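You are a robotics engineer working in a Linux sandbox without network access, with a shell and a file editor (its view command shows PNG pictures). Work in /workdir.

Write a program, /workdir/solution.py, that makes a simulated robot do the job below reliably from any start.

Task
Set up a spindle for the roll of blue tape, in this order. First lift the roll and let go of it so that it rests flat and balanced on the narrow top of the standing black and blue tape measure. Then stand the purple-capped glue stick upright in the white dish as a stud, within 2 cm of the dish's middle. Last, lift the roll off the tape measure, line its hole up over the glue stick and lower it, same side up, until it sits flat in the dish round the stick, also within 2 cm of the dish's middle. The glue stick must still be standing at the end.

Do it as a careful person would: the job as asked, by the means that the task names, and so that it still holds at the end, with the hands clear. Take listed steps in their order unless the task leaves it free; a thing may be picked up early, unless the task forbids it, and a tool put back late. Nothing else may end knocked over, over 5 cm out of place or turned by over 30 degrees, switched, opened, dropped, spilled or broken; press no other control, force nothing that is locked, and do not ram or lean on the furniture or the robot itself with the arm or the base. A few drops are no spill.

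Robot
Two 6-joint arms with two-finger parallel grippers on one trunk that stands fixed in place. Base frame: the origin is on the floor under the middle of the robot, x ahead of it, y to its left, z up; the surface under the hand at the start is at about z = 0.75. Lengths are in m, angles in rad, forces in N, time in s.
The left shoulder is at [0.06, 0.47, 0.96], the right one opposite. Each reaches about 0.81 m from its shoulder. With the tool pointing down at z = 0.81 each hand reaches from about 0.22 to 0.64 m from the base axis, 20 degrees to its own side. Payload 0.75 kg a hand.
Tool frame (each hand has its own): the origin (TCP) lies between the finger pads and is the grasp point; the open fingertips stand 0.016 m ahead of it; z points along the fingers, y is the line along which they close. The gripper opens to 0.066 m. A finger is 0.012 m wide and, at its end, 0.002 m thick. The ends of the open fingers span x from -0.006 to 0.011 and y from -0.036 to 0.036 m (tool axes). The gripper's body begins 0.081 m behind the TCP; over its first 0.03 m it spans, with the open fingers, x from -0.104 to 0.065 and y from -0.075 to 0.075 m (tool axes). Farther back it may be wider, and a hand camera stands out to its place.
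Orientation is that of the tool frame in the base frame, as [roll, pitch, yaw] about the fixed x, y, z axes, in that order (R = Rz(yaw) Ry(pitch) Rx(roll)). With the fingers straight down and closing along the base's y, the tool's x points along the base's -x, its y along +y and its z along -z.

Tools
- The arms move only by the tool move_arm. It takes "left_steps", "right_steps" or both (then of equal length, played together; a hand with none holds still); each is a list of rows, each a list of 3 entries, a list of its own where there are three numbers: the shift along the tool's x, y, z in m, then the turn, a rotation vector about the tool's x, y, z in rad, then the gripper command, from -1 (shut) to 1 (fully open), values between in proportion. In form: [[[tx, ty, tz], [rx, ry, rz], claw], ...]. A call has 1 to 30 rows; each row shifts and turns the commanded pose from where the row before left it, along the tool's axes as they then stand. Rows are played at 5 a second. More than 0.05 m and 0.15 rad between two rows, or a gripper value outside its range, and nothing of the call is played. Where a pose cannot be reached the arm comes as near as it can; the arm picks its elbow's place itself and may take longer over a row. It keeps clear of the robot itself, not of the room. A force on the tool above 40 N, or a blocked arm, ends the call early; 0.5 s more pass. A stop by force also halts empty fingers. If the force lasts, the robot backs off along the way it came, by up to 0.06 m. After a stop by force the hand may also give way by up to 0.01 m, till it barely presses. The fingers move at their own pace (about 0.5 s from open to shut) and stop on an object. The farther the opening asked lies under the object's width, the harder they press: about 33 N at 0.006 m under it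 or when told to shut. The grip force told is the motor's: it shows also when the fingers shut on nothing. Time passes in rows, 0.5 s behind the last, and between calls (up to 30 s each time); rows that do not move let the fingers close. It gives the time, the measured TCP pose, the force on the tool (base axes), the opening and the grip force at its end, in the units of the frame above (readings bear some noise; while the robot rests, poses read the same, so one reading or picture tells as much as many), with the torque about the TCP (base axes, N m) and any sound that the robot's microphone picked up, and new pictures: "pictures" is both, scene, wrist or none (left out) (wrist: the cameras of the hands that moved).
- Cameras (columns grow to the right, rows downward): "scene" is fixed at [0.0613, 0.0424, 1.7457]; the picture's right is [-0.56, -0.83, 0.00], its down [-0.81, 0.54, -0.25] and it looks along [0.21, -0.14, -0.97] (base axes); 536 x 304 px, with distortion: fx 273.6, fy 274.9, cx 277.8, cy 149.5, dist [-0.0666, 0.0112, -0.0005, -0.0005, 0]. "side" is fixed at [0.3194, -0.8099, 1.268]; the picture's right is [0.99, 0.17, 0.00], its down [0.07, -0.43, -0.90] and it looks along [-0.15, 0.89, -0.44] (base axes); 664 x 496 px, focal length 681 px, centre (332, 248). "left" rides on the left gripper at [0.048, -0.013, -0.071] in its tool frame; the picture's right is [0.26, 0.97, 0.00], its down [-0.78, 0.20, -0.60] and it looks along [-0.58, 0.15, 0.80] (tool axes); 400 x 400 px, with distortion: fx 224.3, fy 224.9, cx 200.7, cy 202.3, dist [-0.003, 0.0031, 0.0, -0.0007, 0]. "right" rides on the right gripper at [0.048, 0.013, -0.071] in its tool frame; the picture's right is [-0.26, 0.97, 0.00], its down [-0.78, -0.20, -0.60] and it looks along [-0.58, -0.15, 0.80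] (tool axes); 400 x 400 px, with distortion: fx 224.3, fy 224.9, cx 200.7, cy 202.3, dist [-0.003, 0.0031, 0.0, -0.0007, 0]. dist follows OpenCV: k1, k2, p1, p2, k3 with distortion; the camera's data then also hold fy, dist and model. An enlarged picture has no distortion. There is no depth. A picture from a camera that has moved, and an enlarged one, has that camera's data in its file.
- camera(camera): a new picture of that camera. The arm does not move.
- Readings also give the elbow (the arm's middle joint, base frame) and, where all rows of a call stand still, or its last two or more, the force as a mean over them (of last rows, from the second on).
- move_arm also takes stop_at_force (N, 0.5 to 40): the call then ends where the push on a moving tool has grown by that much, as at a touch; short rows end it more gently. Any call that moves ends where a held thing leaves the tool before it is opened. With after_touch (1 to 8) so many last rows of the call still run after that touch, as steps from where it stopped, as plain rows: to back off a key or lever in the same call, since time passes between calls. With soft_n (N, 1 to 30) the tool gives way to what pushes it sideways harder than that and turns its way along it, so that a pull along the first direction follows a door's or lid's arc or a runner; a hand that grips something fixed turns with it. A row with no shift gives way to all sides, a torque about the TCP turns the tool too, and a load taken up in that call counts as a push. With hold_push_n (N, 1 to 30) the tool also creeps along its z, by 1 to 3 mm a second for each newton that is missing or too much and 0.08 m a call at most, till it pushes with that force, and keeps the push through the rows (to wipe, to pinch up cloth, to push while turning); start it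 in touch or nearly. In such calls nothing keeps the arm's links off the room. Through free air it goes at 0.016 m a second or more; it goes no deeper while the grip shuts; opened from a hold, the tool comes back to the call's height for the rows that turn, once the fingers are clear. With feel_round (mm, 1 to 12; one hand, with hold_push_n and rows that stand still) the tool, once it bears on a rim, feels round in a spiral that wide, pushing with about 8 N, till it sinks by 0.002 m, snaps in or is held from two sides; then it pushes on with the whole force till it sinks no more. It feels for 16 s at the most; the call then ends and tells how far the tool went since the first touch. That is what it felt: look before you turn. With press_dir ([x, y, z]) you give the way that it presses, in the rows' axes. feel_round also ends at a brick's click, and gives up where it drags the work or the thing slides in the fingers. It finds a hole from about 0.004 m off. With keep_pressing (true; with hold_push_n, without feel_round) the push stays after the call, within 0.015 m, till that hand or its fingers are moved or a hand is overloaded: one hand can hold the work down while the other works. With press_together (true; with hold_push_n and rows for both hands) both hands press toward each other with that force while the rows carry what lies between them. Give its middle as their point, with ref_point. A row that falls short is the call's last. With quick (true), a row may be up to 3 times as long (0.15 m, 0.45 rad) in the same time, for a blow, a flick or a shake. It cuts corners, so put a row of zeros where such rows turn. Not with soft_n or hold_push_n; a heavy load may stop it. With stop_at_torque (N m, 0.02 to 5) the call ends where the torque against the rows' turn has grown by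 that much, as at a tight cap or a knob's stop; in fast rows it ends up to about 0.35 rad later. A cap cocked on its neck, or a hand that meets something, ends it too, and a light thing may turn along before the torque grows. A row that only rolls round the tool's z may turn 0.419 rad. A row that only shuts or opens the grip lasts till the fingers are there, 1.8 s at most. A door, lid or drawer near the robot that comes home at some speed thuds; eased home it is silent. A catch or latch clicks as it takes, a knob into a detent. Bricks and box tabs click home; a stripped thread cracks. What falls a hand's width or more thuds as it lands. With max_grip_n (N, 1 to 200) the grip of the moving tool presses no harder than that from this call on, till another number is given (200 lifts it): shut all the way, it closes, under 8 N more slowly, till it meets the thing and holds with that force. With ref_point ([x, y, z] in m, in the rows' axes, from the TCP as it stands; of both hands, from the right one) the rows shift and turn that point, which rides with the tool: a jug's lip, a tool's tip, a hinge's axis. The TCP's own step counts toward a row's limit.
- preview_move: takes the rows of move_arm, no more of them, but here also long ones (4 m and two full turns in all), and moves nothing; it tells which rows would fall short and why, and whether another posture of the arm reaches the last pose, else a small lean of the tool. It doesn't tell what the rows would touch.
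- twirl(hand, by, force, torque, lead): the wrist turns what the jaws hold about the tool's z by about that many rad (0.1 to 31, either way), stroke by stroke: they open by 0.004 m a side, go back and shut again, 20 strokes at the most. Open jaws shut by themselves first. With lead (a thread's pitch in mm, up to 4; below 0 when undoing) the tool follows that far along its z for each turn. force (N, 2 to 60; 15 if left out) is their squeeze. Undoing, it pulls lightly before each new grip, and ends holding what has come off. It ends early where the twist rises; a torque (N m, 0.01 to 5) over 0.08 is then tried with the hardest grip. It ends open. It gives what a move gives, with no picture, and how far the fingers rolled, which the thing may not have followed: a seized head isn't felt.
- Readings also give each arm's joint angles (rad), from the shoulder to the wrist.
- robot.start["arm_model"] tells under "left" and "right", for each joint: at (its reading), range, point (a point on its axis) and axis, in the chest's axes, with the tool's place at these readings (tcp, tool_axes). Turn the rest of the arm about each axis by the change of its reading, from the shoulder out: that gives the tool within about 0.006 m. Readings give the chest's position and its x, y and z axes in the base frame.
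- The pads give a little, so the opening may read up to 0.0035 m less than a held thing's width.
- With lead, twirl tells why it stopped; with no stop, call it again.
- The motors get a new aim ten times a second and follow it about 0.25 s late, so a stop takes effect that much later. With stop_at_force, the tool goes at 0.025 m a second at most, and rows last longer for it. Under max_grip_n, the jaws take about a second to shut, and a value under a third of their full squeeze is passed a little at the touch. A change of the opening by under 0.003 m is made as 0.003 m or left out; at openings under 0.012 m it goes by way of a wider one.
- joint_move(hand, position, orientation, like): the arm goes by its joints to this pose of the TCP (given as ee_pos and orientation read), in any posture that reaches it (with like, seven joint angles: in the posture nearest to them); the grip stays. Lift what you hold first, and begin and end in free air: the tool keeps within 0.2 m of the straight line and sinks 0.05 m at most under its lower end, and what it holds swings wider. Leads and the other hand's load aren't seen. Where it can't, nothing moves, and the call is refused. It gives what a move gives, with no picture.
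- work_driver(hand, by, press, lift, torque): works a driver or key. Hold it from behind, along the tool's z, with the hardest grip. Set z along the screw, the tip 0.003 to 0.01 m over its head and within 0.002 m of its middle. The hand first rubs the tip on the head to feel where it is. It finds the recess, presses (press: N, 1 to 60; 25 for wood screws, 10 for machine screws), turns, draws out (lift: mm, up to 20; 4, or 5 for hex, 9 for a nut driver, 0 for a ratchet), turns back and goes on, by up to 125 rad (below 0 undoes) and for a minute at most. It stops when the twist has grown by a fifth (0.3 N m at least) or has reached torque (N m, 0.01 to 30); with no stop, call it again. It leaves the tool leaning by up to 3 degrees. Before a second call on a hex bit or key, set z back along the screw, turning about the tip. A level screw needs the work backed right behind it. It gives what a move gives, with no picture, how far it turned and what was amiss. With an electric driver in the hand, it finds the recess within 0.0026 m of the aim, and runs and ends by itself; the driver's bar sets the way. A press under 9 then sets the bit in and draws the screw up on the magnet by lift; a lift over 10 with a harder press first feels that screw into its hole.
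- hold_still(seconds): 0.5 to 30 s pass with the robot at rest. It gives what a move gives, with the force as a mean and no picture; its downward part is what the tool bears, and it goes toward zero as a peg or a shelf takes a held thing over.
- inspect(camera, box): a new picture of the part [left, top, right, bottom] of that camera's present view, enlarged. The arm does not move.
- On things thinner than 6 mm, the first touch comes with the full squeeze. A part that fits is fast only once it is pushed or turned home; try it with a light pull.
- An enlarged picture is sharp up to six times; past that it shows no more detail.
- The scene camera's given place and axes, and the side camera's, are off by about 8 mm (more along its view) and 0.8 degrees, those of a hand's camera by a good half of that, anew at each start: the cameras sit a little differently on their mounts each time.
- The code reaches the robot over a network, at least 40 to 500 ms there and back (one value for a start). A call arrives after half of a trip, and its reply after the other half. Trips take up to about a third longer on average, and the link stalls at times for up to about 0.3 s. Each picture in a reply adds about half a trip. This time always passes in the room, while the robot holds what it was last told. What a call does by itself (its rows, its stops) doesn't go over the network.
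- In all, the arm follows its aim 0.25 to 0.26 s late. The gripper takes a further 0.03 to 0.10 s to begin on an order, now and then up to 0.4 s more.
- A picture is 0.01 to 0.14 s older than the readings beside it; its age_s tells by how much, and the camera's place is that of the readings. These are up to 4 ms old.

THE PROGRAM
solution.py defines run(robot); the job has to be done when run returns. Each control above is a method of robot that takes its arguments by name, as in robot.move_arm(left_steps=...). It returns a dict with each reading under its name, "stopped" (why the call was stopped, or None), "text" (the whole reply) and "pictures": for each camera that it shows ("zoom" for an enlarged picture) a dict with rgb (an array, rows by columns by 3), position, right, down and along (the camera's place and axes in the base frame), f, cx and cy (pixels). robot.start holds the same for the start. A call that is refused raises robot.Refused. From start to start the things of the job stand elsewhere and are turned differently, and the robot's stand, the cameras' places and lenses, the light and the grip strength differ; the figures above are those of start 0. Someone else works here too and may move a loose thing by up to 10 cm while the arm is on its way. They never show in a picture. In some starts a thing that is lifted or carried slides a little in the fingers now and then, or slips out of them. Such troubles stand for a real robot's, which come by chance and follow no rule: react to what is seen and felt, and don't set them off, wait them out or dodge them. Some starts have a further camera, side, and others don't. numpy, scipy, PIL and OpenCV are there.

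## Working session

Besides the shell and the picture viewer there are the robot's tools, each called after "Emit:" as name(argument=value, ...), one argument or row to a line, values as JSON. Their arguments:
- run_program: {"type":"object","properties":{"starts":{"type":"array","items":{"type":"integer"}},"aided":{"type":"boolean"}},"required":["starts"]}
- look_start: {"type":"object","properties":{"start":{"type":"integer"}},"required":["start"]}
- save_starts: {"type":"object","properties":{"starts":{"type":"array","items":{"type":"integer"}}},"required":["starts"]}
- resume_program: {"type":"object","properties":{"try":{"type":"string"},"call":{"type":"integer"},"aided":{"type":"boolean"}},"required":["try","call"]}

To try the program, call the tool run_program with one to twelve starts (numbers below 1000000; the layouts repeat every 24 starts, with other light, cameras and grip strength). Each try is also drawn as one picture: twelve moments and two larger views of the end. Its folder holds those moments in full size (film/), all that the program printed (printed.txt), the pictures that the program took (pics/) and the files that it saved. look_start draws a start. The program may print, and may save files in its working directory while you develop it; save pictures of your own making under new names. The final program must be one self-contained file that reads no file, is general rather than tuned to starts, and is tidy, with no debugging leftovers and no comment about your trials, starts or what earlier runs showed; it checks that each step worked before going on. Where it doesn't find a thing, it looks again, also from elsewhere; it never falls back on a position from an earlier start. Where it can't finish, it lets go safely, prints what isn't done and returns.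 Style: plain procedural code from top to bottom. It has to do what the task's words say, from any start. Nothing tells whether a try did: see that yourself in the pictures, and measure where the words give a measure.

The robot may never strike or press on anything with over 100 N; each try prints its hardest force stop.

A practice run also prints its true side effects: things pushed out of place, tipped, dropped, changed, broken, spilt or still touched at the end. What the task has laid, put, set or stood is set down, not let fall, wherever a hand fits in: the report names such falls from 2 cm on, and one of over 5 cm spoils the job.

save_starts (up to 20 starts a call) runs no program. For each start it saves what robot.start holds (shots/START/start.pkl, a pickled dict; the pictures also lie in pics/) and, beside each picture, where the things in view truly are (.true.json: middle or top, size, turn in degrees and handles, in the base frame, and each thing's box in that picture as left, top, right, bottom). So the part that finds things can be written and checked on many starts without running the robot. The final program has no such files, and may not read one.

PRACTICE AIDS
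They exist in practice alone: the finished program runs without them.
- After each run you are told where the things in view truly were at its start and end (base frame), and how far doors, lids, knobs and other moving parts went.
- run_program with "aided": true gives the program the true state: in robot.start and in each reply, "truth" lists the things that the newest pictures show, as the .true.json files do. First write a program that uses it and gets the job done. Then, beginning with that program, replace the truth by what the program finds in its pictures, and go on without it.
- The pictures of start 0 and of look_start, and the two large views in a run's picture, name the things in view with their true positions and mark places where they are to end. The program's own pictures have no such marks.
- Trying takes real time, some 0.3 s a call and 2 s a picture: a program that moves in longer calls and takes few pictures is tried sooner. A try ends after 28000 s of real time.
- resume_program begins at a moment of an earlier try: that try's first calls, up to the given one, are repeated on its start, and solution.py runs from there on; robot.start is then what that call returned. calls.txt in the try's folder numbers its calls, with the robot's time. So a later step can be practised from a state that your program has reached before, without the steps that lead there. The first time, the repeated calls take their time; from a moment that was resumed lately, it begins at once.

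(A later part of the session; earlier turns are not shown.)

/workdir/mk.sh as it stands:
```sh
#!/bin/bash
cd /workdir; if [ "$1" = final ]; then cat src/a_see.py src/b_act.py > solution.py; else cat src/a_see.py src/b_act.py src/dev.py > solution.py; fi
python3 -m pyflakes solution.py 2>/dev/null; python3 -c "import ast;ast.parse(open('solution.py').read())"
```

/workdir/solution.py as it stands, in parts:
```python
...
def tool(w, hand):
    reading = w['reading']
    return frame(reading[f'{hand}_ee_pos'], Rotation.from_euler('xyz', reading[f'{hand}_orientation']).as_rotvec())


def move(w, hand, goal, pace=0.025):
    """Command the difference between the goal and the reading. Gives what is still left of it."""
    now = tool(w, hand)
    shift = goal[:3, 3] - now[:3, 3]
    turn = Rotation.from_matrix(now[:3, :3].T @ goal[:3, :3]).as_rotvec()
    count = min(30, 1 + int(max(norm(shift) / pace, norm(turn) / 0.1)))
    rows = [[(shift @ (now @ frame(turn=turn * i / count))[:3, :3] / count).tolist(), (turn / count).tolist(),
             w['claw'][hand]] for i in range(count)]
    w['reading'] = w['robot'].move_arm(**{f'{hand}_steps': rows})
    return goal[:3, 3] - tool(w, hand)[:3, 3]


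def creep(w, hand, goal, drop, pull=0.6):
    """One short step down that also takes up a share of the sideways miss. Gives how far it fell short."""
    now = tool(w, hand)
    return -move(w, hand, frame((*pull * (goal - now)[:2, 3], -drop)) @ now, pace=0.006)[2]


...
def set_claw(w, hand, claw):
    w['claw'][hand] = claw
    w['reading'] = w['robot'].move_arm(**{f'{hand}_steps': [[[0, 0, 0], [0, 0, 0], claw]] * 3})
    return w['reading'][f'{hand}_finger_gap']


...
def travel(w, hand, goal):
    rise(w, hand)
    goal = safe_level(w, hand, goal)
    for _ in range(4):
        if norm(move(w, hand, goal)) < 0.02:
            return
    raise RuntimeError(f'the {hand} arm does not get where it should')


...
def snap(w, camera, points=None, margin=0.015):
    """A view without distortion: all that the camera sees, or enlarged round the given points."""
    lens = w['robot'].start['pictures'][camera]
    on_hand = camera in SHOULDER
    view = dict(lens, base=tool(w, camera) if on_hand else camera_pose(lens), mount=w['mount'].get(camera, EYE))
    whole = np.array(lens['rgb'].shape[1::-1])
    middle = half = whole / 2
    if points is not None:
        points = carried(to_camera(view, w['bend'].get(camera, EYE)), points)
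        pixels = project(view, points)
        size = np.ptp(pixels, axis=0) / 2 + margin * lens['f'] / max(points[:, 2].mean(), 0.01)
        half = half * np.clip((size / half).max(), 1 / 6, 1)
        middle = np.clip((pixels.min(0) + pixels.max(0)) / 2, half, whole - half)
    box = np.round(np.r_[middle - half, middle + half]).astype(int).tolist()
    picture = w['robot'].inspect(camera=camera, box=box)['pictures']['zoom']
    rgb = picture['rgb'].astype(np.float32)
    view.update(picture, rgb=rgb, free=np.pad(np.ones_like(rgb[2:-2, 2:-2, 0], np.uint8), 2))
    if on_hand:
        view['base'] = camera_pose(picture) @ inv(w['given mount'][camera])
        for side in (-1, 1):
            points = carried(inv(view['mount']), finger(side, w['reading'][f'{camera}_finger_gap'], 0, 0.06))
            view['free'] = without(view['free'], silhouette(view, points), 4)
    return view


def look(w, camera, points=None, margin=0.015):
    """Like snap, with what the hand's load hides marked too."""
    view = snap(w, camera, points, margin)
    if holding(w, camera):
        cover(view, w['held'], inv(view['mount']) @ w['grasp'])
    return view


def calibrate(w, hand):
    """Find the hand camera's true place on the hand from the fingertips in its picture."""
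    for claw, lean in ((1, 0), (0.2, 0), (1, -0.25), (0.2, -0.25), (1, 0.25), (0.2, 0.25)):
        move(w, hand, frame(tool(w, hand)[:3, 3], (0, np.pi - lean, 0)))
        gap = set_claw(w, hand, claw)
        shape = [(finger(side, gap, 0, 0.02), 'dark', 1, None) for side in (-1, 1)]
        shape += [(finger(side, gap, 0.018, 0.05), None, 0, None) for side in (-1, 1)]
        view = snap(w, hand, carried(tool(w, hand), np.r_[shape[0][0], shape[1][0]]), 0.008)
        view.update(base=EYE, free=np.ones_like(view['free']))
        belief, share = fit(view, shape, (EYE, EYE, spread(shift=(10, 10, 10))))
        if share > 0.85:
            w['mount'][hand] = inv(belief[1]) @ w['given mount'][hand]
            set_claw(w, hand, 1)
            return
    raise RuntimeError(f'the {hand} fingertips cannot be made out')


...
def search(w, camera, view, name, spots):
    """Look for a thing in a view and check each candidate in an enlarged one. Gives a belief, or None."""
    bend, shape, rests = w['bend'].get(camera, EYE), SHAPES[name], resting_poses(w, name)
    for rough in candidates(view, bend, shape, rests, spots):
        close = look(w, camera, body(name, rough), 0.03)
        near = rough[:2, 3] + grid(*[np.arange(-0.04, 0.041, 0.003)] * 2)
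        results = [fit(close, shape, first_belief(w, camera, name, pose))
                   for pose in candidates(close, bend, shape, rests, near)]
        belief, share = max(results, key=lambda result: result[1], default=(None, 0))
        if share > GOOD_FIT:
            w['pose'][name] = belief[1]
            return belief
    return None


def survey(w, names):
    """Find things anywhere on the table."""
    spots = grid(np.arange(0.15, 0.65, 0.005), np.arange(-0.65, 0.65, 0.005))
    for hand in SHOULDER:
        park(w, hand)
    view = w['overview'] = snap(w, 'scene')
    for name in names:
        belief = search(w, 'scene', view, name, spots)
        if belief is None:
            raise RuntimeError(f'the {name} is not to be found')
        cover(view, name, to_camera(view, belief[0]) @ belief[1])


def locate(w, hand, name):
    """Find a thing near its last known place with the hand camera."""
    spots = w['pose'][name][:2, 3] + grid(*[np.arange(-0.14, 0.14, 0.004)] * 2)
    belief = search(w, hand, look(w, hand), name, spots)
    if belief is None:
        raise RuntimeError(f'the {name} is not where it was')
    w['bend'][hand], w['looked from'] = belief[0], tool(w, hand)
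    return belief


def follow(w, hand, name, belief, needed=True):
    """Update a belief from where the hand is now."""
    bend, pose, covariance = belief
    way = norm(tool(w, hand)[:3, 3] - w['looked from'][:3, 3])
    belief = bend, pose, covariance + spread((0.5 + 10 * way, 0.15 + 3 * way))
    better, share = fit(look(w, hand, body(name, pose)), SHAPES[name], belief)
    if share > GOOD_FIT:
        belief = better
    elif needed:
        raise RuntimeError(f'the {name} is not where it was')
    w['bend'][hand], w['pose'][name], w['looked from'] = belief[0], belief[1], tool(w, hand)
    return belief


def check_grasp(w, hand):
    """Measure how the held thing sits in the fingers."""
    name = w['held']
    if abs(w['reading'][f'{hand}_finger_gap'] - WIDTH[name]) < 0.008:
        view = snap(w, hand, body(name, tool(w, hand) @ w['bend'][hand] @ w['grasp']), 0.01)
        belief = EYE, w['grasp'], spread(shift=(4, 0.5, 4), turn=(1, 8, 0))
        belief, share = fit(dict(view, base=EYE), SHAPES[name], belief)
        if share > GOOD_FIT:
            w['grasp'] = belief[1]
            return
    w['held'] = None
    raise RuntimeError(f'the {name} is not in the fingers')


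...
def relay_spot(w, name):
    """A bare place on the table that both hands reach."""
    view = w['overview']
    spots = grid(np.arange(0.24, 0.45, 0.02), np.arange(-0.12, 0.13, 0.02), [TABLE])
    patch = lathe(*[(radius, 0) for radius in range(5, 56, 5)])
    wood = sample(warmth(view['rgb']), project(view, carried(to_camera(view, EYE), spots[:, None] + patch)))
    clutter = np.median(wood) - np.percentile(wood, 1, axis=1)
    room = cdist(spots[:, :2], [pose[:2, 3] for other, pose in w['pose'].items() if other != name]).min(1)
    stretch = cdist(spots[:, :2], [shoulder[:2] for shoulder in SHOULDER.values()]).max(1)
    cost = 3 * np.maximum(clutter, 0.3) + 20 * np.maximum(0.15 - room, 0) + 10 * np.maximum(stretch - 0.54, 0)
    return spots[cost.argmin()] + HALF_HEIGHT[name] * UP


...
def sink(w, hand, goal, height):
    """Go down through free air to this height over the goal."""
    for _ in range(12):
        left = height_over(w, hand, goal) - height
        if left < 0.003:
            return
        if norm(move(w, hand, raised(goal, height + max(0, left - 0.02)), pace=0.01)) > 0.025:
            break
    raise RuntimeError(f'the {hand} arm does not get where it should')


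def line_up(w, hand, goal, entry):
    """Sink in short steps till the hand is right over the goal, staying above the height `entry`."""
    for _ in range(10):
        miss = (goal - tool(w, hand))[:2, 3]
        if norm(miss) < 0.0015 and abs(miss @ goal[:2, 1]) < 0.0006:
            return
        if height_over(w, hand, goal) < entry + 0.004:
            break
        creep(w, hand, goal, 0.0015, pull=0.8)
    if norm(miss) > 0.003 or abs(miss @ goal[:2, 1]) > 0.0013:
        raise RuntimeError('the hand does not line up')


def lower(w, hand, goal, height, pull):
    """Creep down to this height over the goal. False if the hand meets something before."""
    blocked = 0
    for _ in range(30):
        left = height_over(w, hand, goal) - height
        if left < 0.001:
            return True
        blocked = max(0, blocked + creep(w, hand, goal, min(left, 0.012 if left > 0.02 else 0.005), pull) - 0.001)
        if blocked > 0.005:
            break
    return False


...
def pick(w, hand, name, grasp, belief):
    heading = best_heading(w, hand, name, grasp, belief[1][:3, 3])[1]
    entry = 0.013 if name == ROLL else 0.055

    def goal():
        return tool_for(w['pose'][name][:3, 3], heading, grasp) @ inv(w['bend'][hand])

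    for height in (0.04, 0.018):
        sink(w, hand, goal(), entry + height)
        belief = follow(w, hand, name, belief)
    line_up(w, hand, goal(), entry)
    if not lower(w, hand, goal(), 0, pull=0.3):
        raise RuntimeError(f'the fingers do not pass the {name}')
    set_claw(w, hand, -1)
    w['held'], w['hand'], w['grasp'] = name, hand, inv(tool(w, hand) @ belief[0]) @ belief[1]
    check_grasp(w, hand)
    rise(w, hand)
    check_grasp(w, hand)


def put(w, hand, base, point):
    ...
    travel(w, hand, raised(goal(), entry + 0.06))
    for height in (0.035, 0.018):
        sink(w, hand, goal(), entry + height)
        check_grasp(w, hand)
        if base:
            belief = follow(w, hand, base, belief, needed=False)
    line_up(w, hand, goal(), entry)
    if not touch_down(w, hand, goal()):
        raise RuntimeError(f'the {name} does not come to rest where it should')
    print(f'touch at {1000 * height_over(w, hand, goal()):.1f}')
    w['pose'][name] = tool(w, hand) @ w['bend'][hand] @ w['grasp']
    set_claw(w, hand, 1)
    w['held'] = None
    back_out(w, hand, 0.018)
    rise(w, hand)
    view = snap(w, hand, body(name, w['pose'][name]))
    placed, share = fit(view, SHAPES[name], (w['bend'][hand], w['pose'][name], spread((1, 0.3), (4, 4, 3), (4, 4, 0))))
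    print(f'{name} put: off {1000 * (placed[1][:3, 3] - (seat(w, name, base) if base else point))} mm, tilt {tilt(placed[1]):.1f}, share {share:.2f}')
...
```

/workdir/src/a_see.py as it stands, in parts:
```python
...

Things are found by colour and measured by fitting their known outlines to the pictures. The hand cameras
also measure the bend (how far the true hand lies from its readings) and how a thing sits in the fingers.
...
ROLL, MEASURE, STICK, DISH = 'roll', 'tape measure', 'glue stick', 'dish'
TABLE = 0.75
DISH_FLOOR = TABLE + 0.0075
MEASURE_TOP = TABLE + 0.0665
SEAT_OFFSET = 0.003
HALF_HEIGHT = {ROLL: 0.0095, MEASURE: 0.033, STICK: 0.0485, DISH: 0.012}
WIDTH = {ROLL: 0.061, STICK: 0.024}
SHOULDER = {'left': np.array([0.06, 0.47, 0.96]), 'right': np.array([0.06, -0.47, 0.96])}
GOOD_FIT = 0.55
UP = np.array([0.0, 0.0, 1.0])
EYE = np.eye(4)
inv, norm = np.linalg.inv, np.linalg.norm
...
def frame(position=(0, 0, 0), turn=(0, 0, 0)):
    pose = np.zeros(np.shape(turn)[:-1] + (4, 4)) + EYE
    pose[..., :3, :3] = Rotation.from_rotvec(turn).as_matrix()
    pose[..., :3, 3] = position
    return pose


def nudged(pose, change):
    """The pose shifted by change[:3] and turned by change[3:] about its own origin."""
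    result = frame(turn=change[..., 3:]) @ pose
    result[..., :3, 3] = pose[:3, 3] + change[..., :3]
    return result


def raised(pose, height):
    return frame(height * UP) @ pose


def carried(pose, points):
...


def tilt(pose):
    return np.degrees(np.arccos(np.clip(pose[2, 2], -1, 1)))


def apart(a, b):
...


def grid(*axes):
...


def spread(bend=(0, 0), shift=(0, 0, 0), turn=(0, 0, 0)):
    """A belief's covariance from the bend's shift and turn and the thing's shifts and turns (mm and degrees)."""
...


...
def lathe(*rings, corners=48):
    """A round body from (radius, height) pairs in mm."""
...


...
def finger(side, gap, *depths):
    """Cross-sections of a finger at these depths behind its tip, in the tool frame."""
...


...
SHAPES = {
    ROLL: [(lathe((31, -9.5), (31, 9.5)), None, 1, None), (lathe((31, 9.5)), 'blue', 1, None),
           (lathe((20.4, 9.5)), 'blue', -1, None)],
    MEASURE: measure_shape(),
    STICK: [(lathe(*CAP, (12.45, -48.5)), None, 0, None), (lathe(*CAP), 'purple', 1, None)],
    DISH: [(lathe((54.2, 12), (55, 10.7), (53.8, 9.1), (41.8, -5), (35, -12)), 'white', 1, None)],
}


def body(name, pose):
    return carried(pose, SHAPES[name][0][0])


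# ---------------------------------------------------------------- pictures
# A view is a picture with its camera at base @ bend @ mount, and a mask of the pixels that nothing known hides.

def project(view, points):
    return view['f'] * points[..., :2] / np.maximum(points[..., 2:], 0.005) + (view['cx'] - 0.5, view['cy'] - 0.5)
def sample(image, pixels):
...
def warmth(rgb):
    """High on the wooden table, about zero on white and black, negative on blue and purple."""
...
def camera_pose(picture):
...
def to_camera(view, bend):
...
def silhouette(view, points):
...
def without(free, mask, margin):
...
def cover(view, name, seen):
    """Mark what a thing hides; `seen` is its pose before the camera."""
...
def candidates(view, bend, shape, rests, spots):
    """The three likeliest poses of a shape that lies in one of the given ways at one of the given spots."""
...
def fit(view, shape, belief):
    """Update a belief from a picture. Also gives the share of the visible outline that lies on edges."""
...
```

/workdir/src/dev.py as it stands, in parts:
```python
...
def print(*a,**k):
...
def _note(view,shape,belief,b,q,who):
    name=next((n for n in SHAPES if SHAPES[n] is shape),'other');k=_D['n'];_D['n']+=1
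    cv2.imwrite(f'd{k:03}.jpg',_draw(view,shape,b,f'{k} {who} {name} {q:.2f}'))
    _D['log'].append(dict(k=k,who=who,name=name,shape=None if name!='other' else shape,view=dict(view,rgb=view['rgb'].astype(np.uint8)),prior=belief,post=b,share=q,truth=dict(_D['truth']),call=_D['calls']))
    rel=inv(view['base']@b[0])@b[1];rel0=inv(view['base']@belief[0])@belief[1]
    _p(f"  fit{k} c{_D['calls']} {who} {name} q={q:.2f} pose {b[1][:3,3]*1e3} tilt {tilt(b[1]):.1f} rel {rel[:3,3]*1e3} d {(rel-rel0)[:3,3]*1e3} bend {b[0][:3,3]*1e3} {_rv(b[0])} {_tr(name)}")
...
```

```bash
cd /workdir && cp src/b_act.py src/b_act_old.txt && python3 - <<'EOF'
s=open('src/a_see.py').read()
s=s.replace("SEAT_OFFSET = 0.003\n","STEPS = ((ROLL, MEASURE), (STICK, DISH), (ROLL, STICK))\n")
s=s.replace('''    DISH: [(lathe((54.2, 12), (55, 10.7), (53.8, 9.1), (41.8, -5), (35, -12)), 'white', 1, None)],
}
''','''    DISH: [(lathe((54.2, 12), (55, 10.7), (53.8, 9.1), (41.8, -5), (35, -12)), 'white', 1, None)],
}
FALLEN_STICK = [(SHAPES[STICK][0][0], 'white', 1, None), SHAPES[STICK][1]]


def fallen(pose):
    return tilt(pose) > 45


def shape_of(name, pose):
    return FALLEN_STICK if name == STICK and fallen(pose) else SHAPES[name]
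''')
open('src/a_see.py','w').write(s)
s=open('src/dev.py').read()
s=s.replace("name=next((n for n in SHAPES if SHAPES[n] is shape),'other')","name=next((n for n in SHAPES if SHAPES[n] is shape),STICK if shape is FALLEN_STICK else 'other')")
s=s.replace("shape=None if name!='other' else shape","shape=shape if name=='other' or shape is FALLEN_STICK else None")
open('src/dev.py','w').write(s)
EOF
cat > src/b_act.py <<'EOF'


# ---------------------------------------------------------------- moving
# The arm lags behind its commands, so every move is reckoned from the latest reading.

def tool(w, hand):
    reading = w['reading']
    return frame(reading[f'{hand}_ee_pos'], Rotation.from_euler('xyz', reading[f'{hand}_orientation']).as_rotvec())


def holding(w, hand):
    return w['held'] is not None and w['hand'] == hand


def feel_grasp(w, hand):
    name = w['held']
    if holding(w, hand) and abs(w['reading'][f'{hand}_finger_gap'] - WIDTH[name]) > 0.008:
        w['held'] = None
        raise RuntimeError(f'the {name} is not in the fingers')


def move(w, hand, goal, pace=0.025):
    """Command the difference between the goal and the reading. Gives what is still left of it."""
    now = tool(w, hand)
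    shift = goal[:3, 3] - now[:3, 3]
    turn = Rotation.from_matrix(now[:3, :3].T @ goal[:3, :3]).as_rotvec()
    count = min(30, 1 + int(max(norm(shift) / pace, norm(turn) / 0.1)))
    rows = [[(shift @ (now @ frame(turn=turn * i / count))[:3, :3] / count).tolist(), (turn / count).tolist(),
             w['claw'][hand]] for i in range(count)]
    w['reading'] = w['robot'].move_arm(**{f'{hand}_steps': rows})
    feel_grasp(w, hand)
    return goal[:3, 3] - tool(w, hand)[:3, 3]


def creep(w, hand, goal, drop, pull):
    """One short step down that also takes up a share of the sideways miss. Gives how far it fell short."""
    now = tool(w, hand)
    return -move(w, hand, frame((*pull * (goal - now)[:2, 3], -drop)) @ now, pace=0.006)[2]


def height_over(w, hand, goal):
    return tool(w, hand)[2, 3] - goal[2, 3]


def set_claw(w, hand, claw):
    w['claw'][hand] = claw
    w['reading'] = w['robot'].move_arm(**{f'{hand}_steps': [[[0, 0, 0], [0, 0, 0], claw]] * 3})
    return w['reading'][f'{hand}_finger_gap']


def safe_level(w, hand, pose):
    """The pose, raised if need be so that the hand and its load clear everything on the table."""
    points = np.r_[HAND, body(w['held'], w['grasp'])] if holding(w, hand) else HAND
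    return raised(pose, max(0, TABLE + 0.125 - carried(pose, points)[:, 2].min()))


def rise(w, hand):
    """Go straight up to the safe level, in short steps while the joints' friction turns round."""
    start = tool(w, hand)
    height = safe_level(w, hand, start)[2, 3] - start[2, 3]
    for _ in range(25):
        risen = height_over(w, hand, start)
        if risen > height - 0.008:
            return
        move(w, hand, raised(start, min(height, risen + np.clip(risen, 0.004, 0.02))), pace=0.01)
    raise RuntimeError(f'the {hand} arm does not rise')


def bearing(hand, pose):
    """The direction from a hand's shoulder to a pose."""
    return np.arctan2(*(pose[:2, 3] - SHOULDER[hand][:2])[::-1])


def twist(hand, pose):
    """How far a tool pose is turned on the wrist."""
    return np.angle(complex(pose[1, 1], -pose[0, 1]) / np.exp(1j * bearing(hand, pose)))


def travel(w, hand, goal):
    rise(w, hand)
    now = tool(w, hand)
    if abs(twist(hand, goal) - twist(hand, now)) > 1.8:
        way = [nudged(pose, np.r_[0, 0, 0, -twist(hand, pose) * UP]) for pose in (now, goal)] + [goal]
    else:
        way = [goal]
    for pose in way:
        if not any(norm(move(w, hand, safe_level(w, hand, pose))) < 0.02 for _ in range(4)):
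            raise RuntimeError(f'the {hand} arm does not get where it should')


def park(w, hand):
    goal = frame((0.3, 0.5 * np.sign(SHOULDER[hand][1]), 1.03), (0, np.pi, 0))
    if norm(tool(w, hand)[:3, 3] - goal[:3, 3]) > 0.04:
        travel(w, hand, goal)


# ---------------------------------------------------------------- looking

def snap(w, camera, points=None, margin=0.015):
    """A view without distortion: all that the camera sees, or enlarged round the given points."""
    lens = w['robot'].start['pictures'][camera]
    on_hand = camera in SHOULDER
    view = dict(lens, base=tool(w, camera) if on_hand else camera_pose(lens), mount=w['mount'].get(camera, EYE))
    whole = np.array(lens['rgb'].shape[1::-1])
    middle = half = whole / 2
    if points is not None:
        points = carried(to_camera(view, w['bend'].get(camera, EYE)), points)
        pixels = project(view, points)
        size = np.ptp(pixels, axis=0) / 2 + margin * lens['f'] / max(points[:, 2].mean(), 0.01)
        half = half * np.clip((size / half).max(), 1 / 6, 1)
        middle = np.clip((pixels.min(0) + pixels.max(0)) / 2, half, whole - half)
    box = np.round(np.r_[middle - half, middle + half]).astype(int).tolist()
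    picture = w['robot'].inspect(camera=camera, box=box)['pictures']['zoom']
    rgb = picture['rgb'].astype(np.float32)
    view.update(picture, rgb=rgb, free=np.pad(np.ones_like(rgb[2:-2, 2:-2, 0], np.uint8), 2))
    if on_hand:
        view['base'] = camera_pose(picture) @ inv(w['given mount'][camera])
        for side in (-1, 1):
            points = carried(inv(view['mount']), finger(side, w['reading'][f'{camera}_finger_gap'], 0, 0.06))
            view['free'] = without(view['free'], silhouette(view, points), 4)
    return view


def look(w, camera, points=None, margin=0.015):
    """Like snap, with what the hand's load hides marked too."""
    view = snap(w, camera, points, margin)
    if holding(w, camera):
        cover(view, w['held'], inv(view['mount']) @ w['grasp'])
    return view


def calibrate(w, hand):
    """Find the hand camera's true place on the hand from the fingertips in its picture."""
    for claw, lean in ((1, 0), (0.2, 0), (1, -0.25), (0.2, -0.25), (1, 0.25), (0.2, 0.25)):
        move(w, hand, frame(tool(w, hand)[:3, 3], (0, np.pi - lean, 0)))
        gap = set_claw(w, hand, claw)
        shape = [(finger(side, gap, 0, 0.02), 'dark', 1, None) for side in (-1, 1)]
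        shape += [(finger(side, gap, 0.018, 0.05), None, 0, None) for side in (-1, 1)]
        view = snap(w, hand, carried(tool(w, hand), np.r_[shape[0][0], shape[1][0]]), 0.008)
        view.update(base=EYE, free=np.ones_like(view['free']))
        belief, share = fit(view, shape, (EYE, EYE, spread(shift=(10, 10, 10))))
        if share > 0.85:
            w['mount'][hand] = inv(belief[1]) @ w['given mount'][hand]
            set_claw(w, hand, 1)
            return
    raise RuntimeError(f'the {hand} fingertips cannot be made out')


def resting_poses(w, name):
    """The ways in which a thing may lie, in groups: upright first, then fallen."""
    turns = np.arange(0, 2 * np.pi, 0.3)
    if name == MEASURE:
        return [[frame((TABLE + HALF_HEIGHT[name]) * UP, turn * UP) for turn in turns]]
    floors = {ROLL: (TABLE, MEASURE_TOP), STICK: (TABLE,), DISH: (TABLE,)}[name]
    groups = [[frame((floor + HALF_HEIGHT[name]) * UP) for floor in floors]]
    if name == STICK:
        lying = frame((TABLE + WIDTH[name] / 2) * UP, (0, np.pi / 2, 0))
        groups.append([frame(turn=turn * UP) @ lying for turn in turns])
    return groups


def first_belief(w, camera, name, pose):
    bend = w['bend'].get(camera, EYE)
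    doubt = (8, 0.8) if camera not in SHOULDER else (8, 2.5) if bend is EYE else (6, 1.5)
    if name in WIDTH and name in w['pose'] and apart(pose, w['pose'][DISH]) < 0.02 and pose[2, 3] < MEASURE_TOP:
        pose = raised(pose, DISH_FLOOR - TABLE)
    lean = 2 if pose[2, 3] > MEASURE_TOP else 0.3
    return bend, pose, spread(doubt, (10, 10, 0.5), (lean, lean, 10 if name == MEASURE or fallen(pose) else 0))


def search(w, camera, view, name, spots):
    """Look for a thing in a view and check each candidate in an enlarged one. Gives a belief, or None."""
    bend, results = w['bend'].get(camera, EYE), [(None, GOOD_FIT)]
    for rests in resting_poses(w, name):
        shape = shape_of(name, rests[0])
        for rough in candidates(view, bend, shape, rests, spots):
            close = look(w, camera, body(name, rough), 0.03)
            near = rough[:2, 3] + grid(*[np.arange(-0.04, 0.041, 0.003)] * 2)
            tried = [fit(close, shape, first_belief(w, camera, name, pose))
                     for pose in candidates(close, bend, shape, rests, near)]
            results += tried
            if any(share > GOOD_FIT for _, share in tried):
                break
    belief = max(results, key=lambda result: result[1])[0]
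    if belief:
        w['pose'][name] = belief[1]
    return belief


def survey(w):
    """Find all things that lie on the table: from the fixed cameras, and what these miss from the hands."""
    spots = grid(np.arange(0.15, 0.65, 0.005), np.arange(-0.65, 0.65, 0.005))
    missing = [name for name in (DISH, STICK, ROLL, MEASURE) if name != w['held']]
    lookouts = [(camera, None) for camera in ('scene', 'side') if camera in w['robot'].start['pictures']]
    lookouts += [(hand, side * y) for y in (0.1, 0.35) for hand, side in (('left', 1), ('right', -1))]
    for camera, y in lookouts:
        for hand in SHOULDER:
            if hand != camera:
                park(w, hand)
        if camera in SHOULDER:
            travel(w, camera, frame((0.28, y, 1.03), (0, np.pi + 0.25, 0)))
        view = look(w, camera)
        if camera == 'scene':
            w['overview'] = view
        for name in list(missing):
            if name == MEASURE and w['held'] != ROLL and ROLL not in missing and w['pose'][ROLL][2, 3] > MEASURE_TOP:
                w['pose'][name][:2, 3] = w['pose'][ROLL][:2, 3]
            elif not search(w, camera, view, name, spots):
                continue
            missing.remove(name)
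            if name == ROLL:
                cover(view, name, to_camera(view, w['bend'].get(camera, EYE)) @ w['pose'][name])
        if not missing:
            return
    raise RuntimeError(f'the {missing[0]} is not to be found')


def locate(w, hand, name):
    """Find a thing near its last known place with the hand camera."""
    spots = w['pose'][name][:2, 3] + grid(*[np.arange(-0.14, 0.14, 0.004)] * 2)
    belief = search(w, hand, look(w, hand), name, spots)
    if belief is None:
        raise RuntimeError(f'the {name} is not where it was')
    w['bend'][hand], w['looked from'] = belief[0], tool(w, hand)
    return belief


def follow(w, hand, name, belief, needed=True):
    """Update a belief from where the hand is now."""
    bend, pose, covariance = belief
    way = norm(tool(w, hand)[:3, 3] - w['looked from'][:3, 3])
    belief = bend, pose, covariance + spread((0.5 + 10 * way, 0.15 + 3 * way))
    better, share = fit(look(w, hand, body(name, pose)), shape_of(name, pose), belief)
    if share > GOOD_FIT:
        belief = better
    elif needed:
        raise RuntimeError(f'the {name} is not where it was')
    w['bend'][hand], w['pose'][name], w['looked from'] = belief[0], belief[1], tool(w, hand)
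    return belief


def check_grasp(w, hand):
    """Measure how the held thing sits in the fingers. False if the picture does not show it clearly."""
    name = w['held']
    view = snap(w, hand, body(name, tool(w, hand) @ w['bend'][hand] @ w['grasp']), 0.01)
    belief, share = fit(dict(view, base=EYE), SHAPES[name], (EYE, w['grasp'], spread(shift=(4, 0.5, 4), turn=(1, 8, 0))))
    if share > GOOD_FIT:
        w['grasp'] = belief[1]
    return share > GOOD_FIT


def confirm(w, hand, names, place):
    """Measure the things that should now stand one round the other at this place."""
    poses = {name: frame(np.r_[(place - w['pose'][name])[:2, 3], 0]) @ w['pose'][name] for name in names}
    view = snap(w, hand, np.concatenate([body(name, pose) for name, pose in poses.items()]))
    for name, pose in poses.items():
        belief, share = fit(view, SHAPES[name], (w['bend'][hand], pose, spread((1, 0.3), (6, 6, 3), (4, 4, 0))))
        if share < GOOD_FIT:
            raise RuntimeError(f'the {name} is not where it should be')
        w['pose'][name] = belief[1]
        cover(view, name, to_camera(view, belief[0]) @ belief[1])


# ---------------------------------------------------------------- planning

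HAND = np.concatenate([finger(side, 0.066, *np.arange(0, 0.09, 0.01)) for side in (-1, 1)] + [
    grid(np.linspace(-0.104, 0.065, 12), np.linspace(-0.075, 0.075, 11), [-0.081]),
    grid([0.03, 0.05, 0.07], np.linspace(-0.035, 0.035, 5), [-0.06])])


def planned_grasp(name, lean):
    """How a thing is to sit in the fingers so that they lean outward by `lean` when it is upright."""
    along = 0.0035 if name == ROLL else 0.015 if lean > np.pi / 4 else 0
    return frame((0.001, 0, 0.01), (0, np.pi + lean, 0)) @ frame(-along * UP)


def tool_for(place, heading, grasp):
    """The tool pose that holds a thing with its middle at the place and its axis along the place's."""
    pose = frame(turn=heading * UP) @ frame(turn=(0, np.pi, 0))
    axis = pose[:3, :3] @ grasp[:3, 2]
    turn = np.cross(axis, place[:3, 2])
    pose = frame(turn=turn * np.arctan2(norm(turn), axis @ place[:3, 2]) / max(norm(turn), 1e-9)) @ pose
    pose[:3, 3] = place[:3, 3] - pose[:3, :3] @ grasp[:3, 3]
    return pose


def best_heading(w, hand, name, grasp, place):
    """The cost and the heading of the easiest way for a hand to hold a thing at this place."""
    others = [body(other, pose)[::2] for other, pose in w['pose'].items()
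              if other not in (name, w['held']) and apart(pose, place) > 0.025]
    obstacles = np.concatenate(others + [[(0, 0, 0)]])
    headings = bearing(hand, place) + np.radians(np.arange(-90, 91, 10))
    options = []
    for heading in [np.arctan2(place[1, 2], place[0, 2])] if fallen(place) else headings:
        pose = tool_for(place, heading, grasp)
        wrist = carried(pose, np.array([(0, 0, -0.2)]))[0]
        stretch = [norm(wrist + height * UP - SHOULDER[hand]) for height in (0, TABLE + 0.19 - pose[2, 3])]
        strain = np.interp(stretch, (0, 0.2, 0.22, 0.55, 0.58, 2), (40, 1, 0, 0, 0.9, 300)).max()
        points = carried(pose, HAND)
        room = np.maximum(cdist(points[:, :2], obstacles[:, :2]), points[:, 2:] - obstacles[:, 2]).min()
        options.append((abs(twist(hand, pose)) + strain + 150 * max(0, 0.02 - room), heading))
    return min(options)


def best_plan(w, name, target):
    """The cost, hand and grasp for carrying a thing to the target in one go."""
    options = []
    for hand in SHOULDER:
        for lean in np.radians((60, 65, 70) if fallen(w['pose'][name]) else np.arange(0, 26, 5)):
            grasp = planned_grasp(name, lean)
            cost = sum(best_heading(w, hand, name, grasp, place)[0] for place in (w['pose'][name], target))
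            options.append((cost + 2 * lean, hand, grasp))
    return min(options, key=lambda option: option[0])


def relay_spot(w, name):
    """A bare place on the table that both hands reach."""
    view = w['overview']
    spots = grid(np.arange(0.24, 0.45, 0.02), np.arange(-0.12, 0.13, 0.02), [TABLE])
    patch = lathe(*[(radius, 0) for radius in range(5, 56, 5)])
    wood = sample(warmth(view['rgb']), project(view, carried(to_camera(view, EYE), spots[:, None] + patch)))
    clutter = np.median(wood) - np.percentile(wood, 1, axis=1)
    room = cdist(spots[:, :2], [pose[:2, 3] for other, pose in w['pose'].items() if other != name]).min(1)
    stretch = cdist(spots[:, :2], [shoulder[:2] for shoulder in SHOULDER.values()]).max(1)
    cost = 3 * np.maximum(clutter, 0.3) + 20 * np.maximum(0.15 - room, 0) + 10 * np.maximum(stretch - 0.54, 0)
    return frame(spots[cost.argmin()] + HALF_HEIGHT[name] * UP)


def seat(w, name, base):
    """Where a thing is to rest on its base. The roll lies level a little toward the tape measure's slider."""
    pose = w['pose'][base]
    if base == MEASURE:
        return frame((*pose[:2, 3] + 0.003 * pose[:2, 0], MEASURE_TOP + HALF_HEIGHT[name]))
    return frame((*pose[:2, 3], DISH_FLOOR + HALF_HEIGHT[name]))


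def in_place(w, name, base):
    pose, place = w['pose'][name], seat(w, name, base)
    return w['held'] != name and apart(pose, place) < 0.014 and abs(pose - place)[2, 3] < 0.007 and tilt(pose) < 7


def progress(w):
    """How many of the steps the things' places bear out."""
    if not in_place(w, STICK, DISH):
        return int(in_place(w, ROLL, MEASURE))
    return 3 if in_place(w, ROLL, STICK) and in_place(w, ROLL, DISH) else 2


# ---------------------------------------------------------------- handling

def sink(w, hand, goal, height):
    """Go down through free air to this height over the goal."""
    for _ in range(12):
        left = height_over(w, hand, goal) - height
        if left < 0.003:
            return
        if norm(move(w, hand, raised(goal, height + max(0, left - 0.02)), pace=0.01)) > 0.025:
            break
    raise RuntimeError(f'the {hand} arm does not get where it should')


def line_up(w, hand, goal, entry):
    """Sink in short steps till the hand is right over the goal, staying above the height `entry`."""
    for _ in range(10):
        miss = (goal - tool(w, hand))[:2, 3]
        if norm(miss) < 0.0015 and abs(miss @ goal[:2, 1]) < 0.0006:
            return
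        if height_over(w, hand, goal) < entry + 0.004:
            break
        creep(w, hand, goal, 0.0015, pull=0.8)
    if norm(miss) > 0.003 or abs(miss @ goal[:2, 1]) > 0.0013:
        raise RuntimeError('the hand does not line up')


def lower(w, hand, goal, height, pull):
    """Creep down to this height over the goal. False if the hand meets something before."""
    blocked = 0
    for _ in range(30):
        left = height_over(w, hand, goal) - height
        if left < 0.001:
            return True
        blocked = max(0, blocked + creep(w, hand, goal, min(left, 0.012 if left > 0.02 else 0.005), pull) - 0.001)
        if blocked > 0.005:
            break
    return False


def touch_down(w, hand, goal):
    """Lower the load till it bears on something at the goal's height, then ease off. False if it does not."""
    blocked = 0
    if lower(w, hand, goal, 0.005, pull=0.5):
        for _ in range(10):
            blocked = max(0, blocked + creep(w, hand, goal, 0.003, pull=0.3) - 0.001)
            if blocked > (0.001 if height_over(w, hand, goal) < 0.002 else 0.003):
                break
        else:
            return False
    creep(w, hand, goal, -0.003, pull=0)
    return height_over(w, hand, goal) < 0.009


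def pick(w, name, target):
    """Take a thing in the hand that can carry it to the target, or else to a relay spot."""
    cost, hand, grasp = best_plan(w, name, target)
    if cost > 3:
        cost, hand, grasp = best_plan(w, name, relay_spot(w, name))
    print(f'{name} by {hand} cost {cost:.2f} lean {180 - tilt(grasp):.0f}')
    expected = w['pose'][name]
    heading = best_heading(w, hand, name, grasp, expected)[1]
    entry = 0.055 if name == STICK else 0.1 if apart(expected, w['pose'][STICK]) < 0.03 else 0.013

    def goal():
        return tool_for(w['pose'][name], heading, grasp) @ inv(w['bend'][hand])

    travel(w, hand, raised(goal(), max(0.11, entry + 0.05)))
    belief = locate(w, hand, name)
    if apart(belief[1], expected) > 0.035 or fallen(belief[1]) != fallen(expected):
        raise RuntimeError(f'the {name} has moved')
    heading = best_heading(w, hand, name, grasp, belief[1])[1]
    for height in (0.04, 0.018):
        sink(w, hand, goal(), entry + height)
        belief = follow(w, hand, name, belief)
    line_up(w, hand, goal(), entry)
    if not lower(w, hand, goal(), 0, pull=0.3):
        raise RuntimeError(f'the fingers do not pass the {name}')
    set_claw(w, hand, -1)
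    w['held'], w['hand'], w['grasp'] = name, hand, inv(tool(w, hand) @ belief[0]) @ belief[1]
    feel_grasp(w, hand)
    check_grasp(w, hand)
    rise(w, hand)
    check_grasp(w, hand)


def put(w, base):
    """Set the held thing down on its base, or with no base on a relay spot."""
    name, hand = w['held'], w['hand']
    place = seat(w, name, base) if base else relay_spot(w, name)
    heading = best_heading(w, hand, name, w['grasp'], place)[1]
    entry = 2 * HALF_HEIGHT[STICK] if base == STICK else 0.002
    belief = None

    def goal():
        return tool_for(seat(w, name, base) if base else place, heading, w['grasp']) @ inv(w['bend'][hand])

    for side in (-1, 1) if base else ():
        swing = side * (0.08 if name == ROLL else 0.03) / apart(place, frame(SHOULDER[hand]))
        travel(w, hand, frame(SHOULDER[hand], swing * UP) @ frame(-SHOULDER[hand]) @ raised(goal(), entry + 0.06))
        check_grasp(w, hand)
        belief = follow(w, hand, base, belief) if belief else locate(w, hand, base)
        if apart(belief[1], place) > 0.035 or fallen(belief[1]):
            raise RuntimeError(f'the {base} has moved')
    travel(w, hand, raised(goal(), entry + 0.06))
    for height in (0.035, 0.018):
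        sink(w, hand, goal(), entry + height)
        check_grasp(w, hand)
        if base:
            belief = follow(w, hand, base, belief, needed=False)
    line_up(w, hand, goal(), entry)
    if not touch_down(w, hand, goal()):
        raise RuntimeError(f'the {name} does not come to rest where it should')
    print(f'touch at {1000 * height_over(w, hand, goal()):.1f}')
    w['pose'][name] = tool(w, hand) @ w['bend'][hand] @ w['grasp']
    w['held'] = None
    set_claw(w, hand, 1)
    rise(w, hand)
    confirm(w, hand, {DISH: (STICK, DISH), STICK: (STICK, ROLL, DISH)}.get(base, (name,)), w['pose'][name])
    print(f"{name} put on {base}: off {1000 * (w['pose'][name] - (seat(w, name, base) if base else place))[:3, 3]} mm, tilt {tilt(w['pose'][name]):.1f}")


def transfer(w, name, base):
    """Carry a thing to its base, or to a relay spot if the hand does not reach there. True if it is on its base."""
    if w['held'] is None:
        pick(w, name, seat(w, name, base))
    direct = w['held'] == name and best_heading(w, w['hand'], name, w['grasp'], seat(w, name, base))[0] < 3
    put(w, base if direct and tilt(w['grasp']) > 135 else None)
    return in_place(w, name, base)


def run(robot):
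    w = dict(robot=robot, reading=robot.start, claw=dict.fromkeys(SHOULDER, 1), bend=dict.fromkeys(SHOULDER, EYE),
             pose={}, held=None)
    w['given mount'] = {hand: inv(tool(w, hand)) @ camera_pose(robot.start['pictures'][hand]) for hand in SHOULDER}
    w['mount'] = dict(w['given mount'])
    for hand in SHOULDER:
        calibrate(w, hand)
    done, troubles = 0, 0
    while troubles < 3:
        try:
            survey(w)
            if progress(w) < done:
                print('DEMOTED', done, progress(w))
            done = min(done, progress(w))
            if done == len(STEPS):
                break
            done += transfer(w, *STEPS[done])
        except (RuntimeError, robot.Refused) as trouble:
            print(f'Trying again: {trouble}.')
            troubles += 1
            for hand in SHOULDER:
                if not holding(w, hand):
                    set_claw(w, hand, 1)
    print('done', done)
EOF
./mk.sh
```

```text
(no output)
```

Emit:
run_program(
  starts=[4,5],
  aided=true,
)

```text
start 4: the program ran to its end; ended at 687 s after 622 calls; force stops 0; side effects: none; picture: runs/010_start4/film.png
truly, at the start (base frame, m): insulating tape middle [0.301, -0.076, 0.759], turned -176.0 degrees; tape measure middle [0.284, 0.107, 0.783], turned 169.0 degrees; glue stick middle [0.426, -0.405, 0.798], turned 132.0 degrees; trinket dish middle [0.304, -0.401, 0.762], turned -80.0 degrees; scale hook middle [0.531, -0.083, 0.757], turned to -0.1 degrees (shut -100.0, open 100.0); battery lid middle [0.6, -0.084, 0.778], turned to -0.0 degrees (shut 0.0, open 120.0); spool of fishing line middle [0.365, -0.588, 0.76], turned -90.0 degrees; treble hook middle [0.608, 0.096, 0.757], turned 175.0 degrees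; scale power button middle [0.649, -0.067, 0.78], slid to -0.0 (shut 0.0, open 0.002); scale zero button middle [0.648, -0.085, 0.78], slid to -0.0 (shut 0.0, open 0.002); scale unit button middle [0.648, -0.102, 0.78], slid to -0.0 (shut 0.0, open 0.002); treble hook middle [0.6, 0.146, 0.757], turned 170.0 degrees; fish scale middle [0.655, -0.085, 0.764], turned -91.0 degrees; shad lure middle [0.634, 0.131, 0.757], turned -99.0 degrees
truly, at the end (base frame, m): insulating tape middle [0.281, 0.105, 0.826], turned -157.0 degrees; tape measure middle [0.284, 0.106, 0.783], turned 169.0 degrees; glue stick middle [0.306, -0.401, 0.806], turned 149.0 degrees; trinket dish middle [0.305, -0.401, 0.762], turned -80.0 degrees; scale hook middle [0.531, -0.083, 0.757], turned to -0.1 degrees (shut -100.0, open 100.0); laptop charger middle [0.275, 0.74, 0.8], turned -90.0 degrees; treble hook middle [0.6, 0.146, 0.757], turned 170.0 degrees; treble hook middle [0.608, 0.096, 0.757], turned 175.0 degrees; shad lure middle [0.634, 0.131, 0.757], turned -99.0 degrees; battery lid middle [0.6, -0.084, 0.778], turned to -0.0 degrees (shut 0.0, open 120.0); small link pack middle [0.667, 0.066, 0.754], turned -77.0 degrees; scale power button middle [0.649, -0.067, 0.78], slid to -0.0 (shut 0.0, open 0.002); charging cord middle [0.61, 0.465, 0.755]; scale zero button middle [0.648, -0.085, 0.78], slid to -0.0 (shut 0.0, open 0.002); scale unit button middle [0.648, -0.102, 0.78], slid to -0.0 (shut 0.0, open 0.002); fish scale middle [0.655, -0.085, 0.764], turned -91.0 degrees
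truly, parts that move: scale hook turns from -100 (shut) to 100 (open) degrees: -0.1 at the start, -0.1 to -0.1 on the way, -0.1 at the end; battery lid turns from 0 (shut) to 120 (open) degrees: -0 at the start, -0 to -0 on the way, -0 at the end; scale power button slides from 0 (shut) to 2 (open) mm: -0 at the start, -0 to -0 on the way, -0 at the end; scale zero button slides from 0 (shut) to 2 (open) mm: -0 at the start, -0 to -0 on the way, -0 at the end; scale unit button slides from 0 (shut) to 2 (open) mm: -0 at the start, -0 to -0 on the way, -0 at the end; scale ring turns from -100 (shut) to 100 (open) degrees: 15.1 at the start, 15.1 to 15.1 on the way, 15.1 at the end; load stem slides from -1 (shut) to 6 (open) mm: -0 at the start, -0 to -0 on the way, -0 at the end; battery lid catch turns from 0 (shut) to 30 (open) degrees: -0 at the start, -0 to -0 on the way, -0 at the end
roll by left cost 0.85 lean 20
touch at -1.0
roll put on tape measure: off [ 3.2 -0.1 -1. ] mm, tilt 2.1
glue stick by right cost 0.00 lean 0
touch at -0.1
glue stick put on dish: off [1.  0.3 0. ] mm, tilt 0.4
roll by right cost 2.10 lean 25
Trying again: the glue stick is not where it was.
DEMOTED 2 0
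Trying again: the tape measure is not where it was.
touch at -2.0
roll put on tape measure: off [ 0.1 -1.2 -2. ] mm, tilt 2.7
glue stick by right cost 0.22 lean 0
touch at -0.2
glue stick put on dish: off [ 1.1  1.3 -0.5] mm, tilt 0.9
DEMOTED 2 1
glue stick by right cost 0.22 lean 0
touch at -0.2
glue stick put on dish: off [ 0.5  0.7 -0. ] mm, tilt 0.7
DEMOTED 2 1
glue stick by right cost 0.00 lean 0
touch at -0.2
glue stick put on dish: off [ 0.6  1.3 -0.2] mm, tilt 0.6
DEMOTED 2 1
glue stick by right cost 0.00 lean 0
touch at -0.3
glue stick put on dish: off [ 1.2  1.8 -0.1] mm, tilt 0.9
roll by right cost 1.93 lean 20
Trying again: the fingers do not pass the roll.
done 2
calls 622 fits 388 cpu 38

start 5: the program ran to its end; ended at 278 s after 245 calls; force stops 0; side effects: none; picture: runs/010_start5/film.png
truly, at the start (base frame, m): insulating tape middle [0.269, 0.173, 0.759], turned 25.0 degrees; tape measure middle [0.438, 0.336, 0.783], turned -135.0 degrees; glue stick middle [0.253, -0.149, 0.798], turned -53.0 degrees; trinket dish middle [0.458, 0.089, 0.762], turned 63.0 degrees; scale hook middle [0.531, 0.017, 0.757], turned to -0.1 degrees (shut -100.0, open 100.0); battery lid catch middle [0.586, 0.001, 0.778], turned to -0.0 degrees (shut 0.0, open 30.0); battery lid middle [0.6, 0.015, 0.778], turned to -0.0 degrees (shut 0.0, open 120.0); spool of fishing line middle [0.365, -0.322, 0.76], turned -90.0 degrees; scale unit button middle [0.648, -0.003, 0.78], slid to -0.0 (shut 0.0, open 0.002); scale zero button middle [0.648, 0.015, 0.78], slid to -0.0 (shut 0.0, open 0.002); scale power button middle [0.649, 0.032, 0.78], slid to -0.0 (shut 0.0, open 0.002); treble hook middle [0.6, 0.246, 0.757], turned 170.0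 degrees; fish scale middle [0.655, 0.015, 0.764], turned -91.0 degrees; treble hook middle [0.608, 0.196, 0.757], turned 175.0 degrees; shad lure middle [0.634, 0.231, 0.757], turned -99.0 degrees; charging cord middle [0.61, 0.565, 0.755]
truly, at the end (base frame, m): insulating tape middle [0.435, 0.335, 0.826], turned 60.0 degrees; tape measure middle [0.438, 0.336, 0.783], turned -135.0 degrees; glue stick middle [0.256, -0.02, 0.798], turned -44.0 degrees; trinket dish middle [0.458, 0.089, 0.762], turned 63.0 degrees; scale hook middle [0.531, 0.017, 0.757], turned to -0.1 degrees (shut -100.0, open 100.0); spool of fishing line middle [0.365, -0.322, 0.76], turned -90.0 degrees; battery lid catch middle [0.586, 0.001, 0.778], turned to -0.0 degrees (shut 0.0, open 30.0); battery lid middle [0.6, 0.015, 0.778], turned to -0.0 degrees (shut 0.0, open 120.0); scale unit button middle [0.648, -0.003, 0.78], slid to -0.0 (shut 0.0, open 0.002); scale zero button middle [0.648, 0.015, 0.78], slid to -0.0 (shut 0.0, open 0.002); scale power button middle [0.649, 0.032, 0.78], slid to -0.0 (shut 0.0, open 0.002); fish scale middle [0.655, 0.015, 0.764], turned -91.0 degrees; treble hook middle [0.608, 0.196, 0.757], turned 175.0 degrees
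truly, parts that move: scale hook turns from -100 (shut) to 100 (open) degrees: -0.1 at the start, -0.1 to -0.1 on the way, -0.1 at the end; battery lid catch turns from 0 (shut) to 30 (open) degrees: -0 at the start, -0 to -0 on the way, -0 at the end; battery lid turns from 0 (shut) to 120 (open) degrees: -0 at the start, -0 to -0 on the way, -0 at the end; scale unit button slides from 0 (shut) to 2 (open) mm: -0 at the start, -0 to -0 on the way, -0 at the end; scale zero button slides from 0 (shut) to 2 (open) mm: -0 at the start, -0 to -0 on the way, -0 at the end; scale power button slides from 0 (shut) to 2 (open) mm: -0 at the start, -0 to -0 on the way, -0 at the end; scale ring turns from -100 (shut) to 100 (open) degrees: 15.1 at the start, 15.1 to 15.1 on the way, 15.1 at the end; load stem slides from -1 (shut) to 6 (open) mm: -0 at the start, -0 to -0 on the way, -0 at the end
roll by left cost 0.00 lean 0
touch at -1.5
roll put on tape measure: off [ 0.2  0.8 -0.9] mm, tilt 0.9
glue stick by right cost 0.00 lean 0
touch at 0.9
glue stick put on None: off [-0.4 -0.9  1.3] mm, tilt 2.0
glue stick by left cost 0.35 lean 10
Trying again: the fingers do not pass the glue stick.
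glue stick by left cost 0.35 lean 10
Trying again: the fingers do not pass the glue stick.
glue stick by left cost 0.35 lean 10
Trying again: the fingers do not pass the glue stick.
done 1
calls 245 fits 170 cpu 17
```

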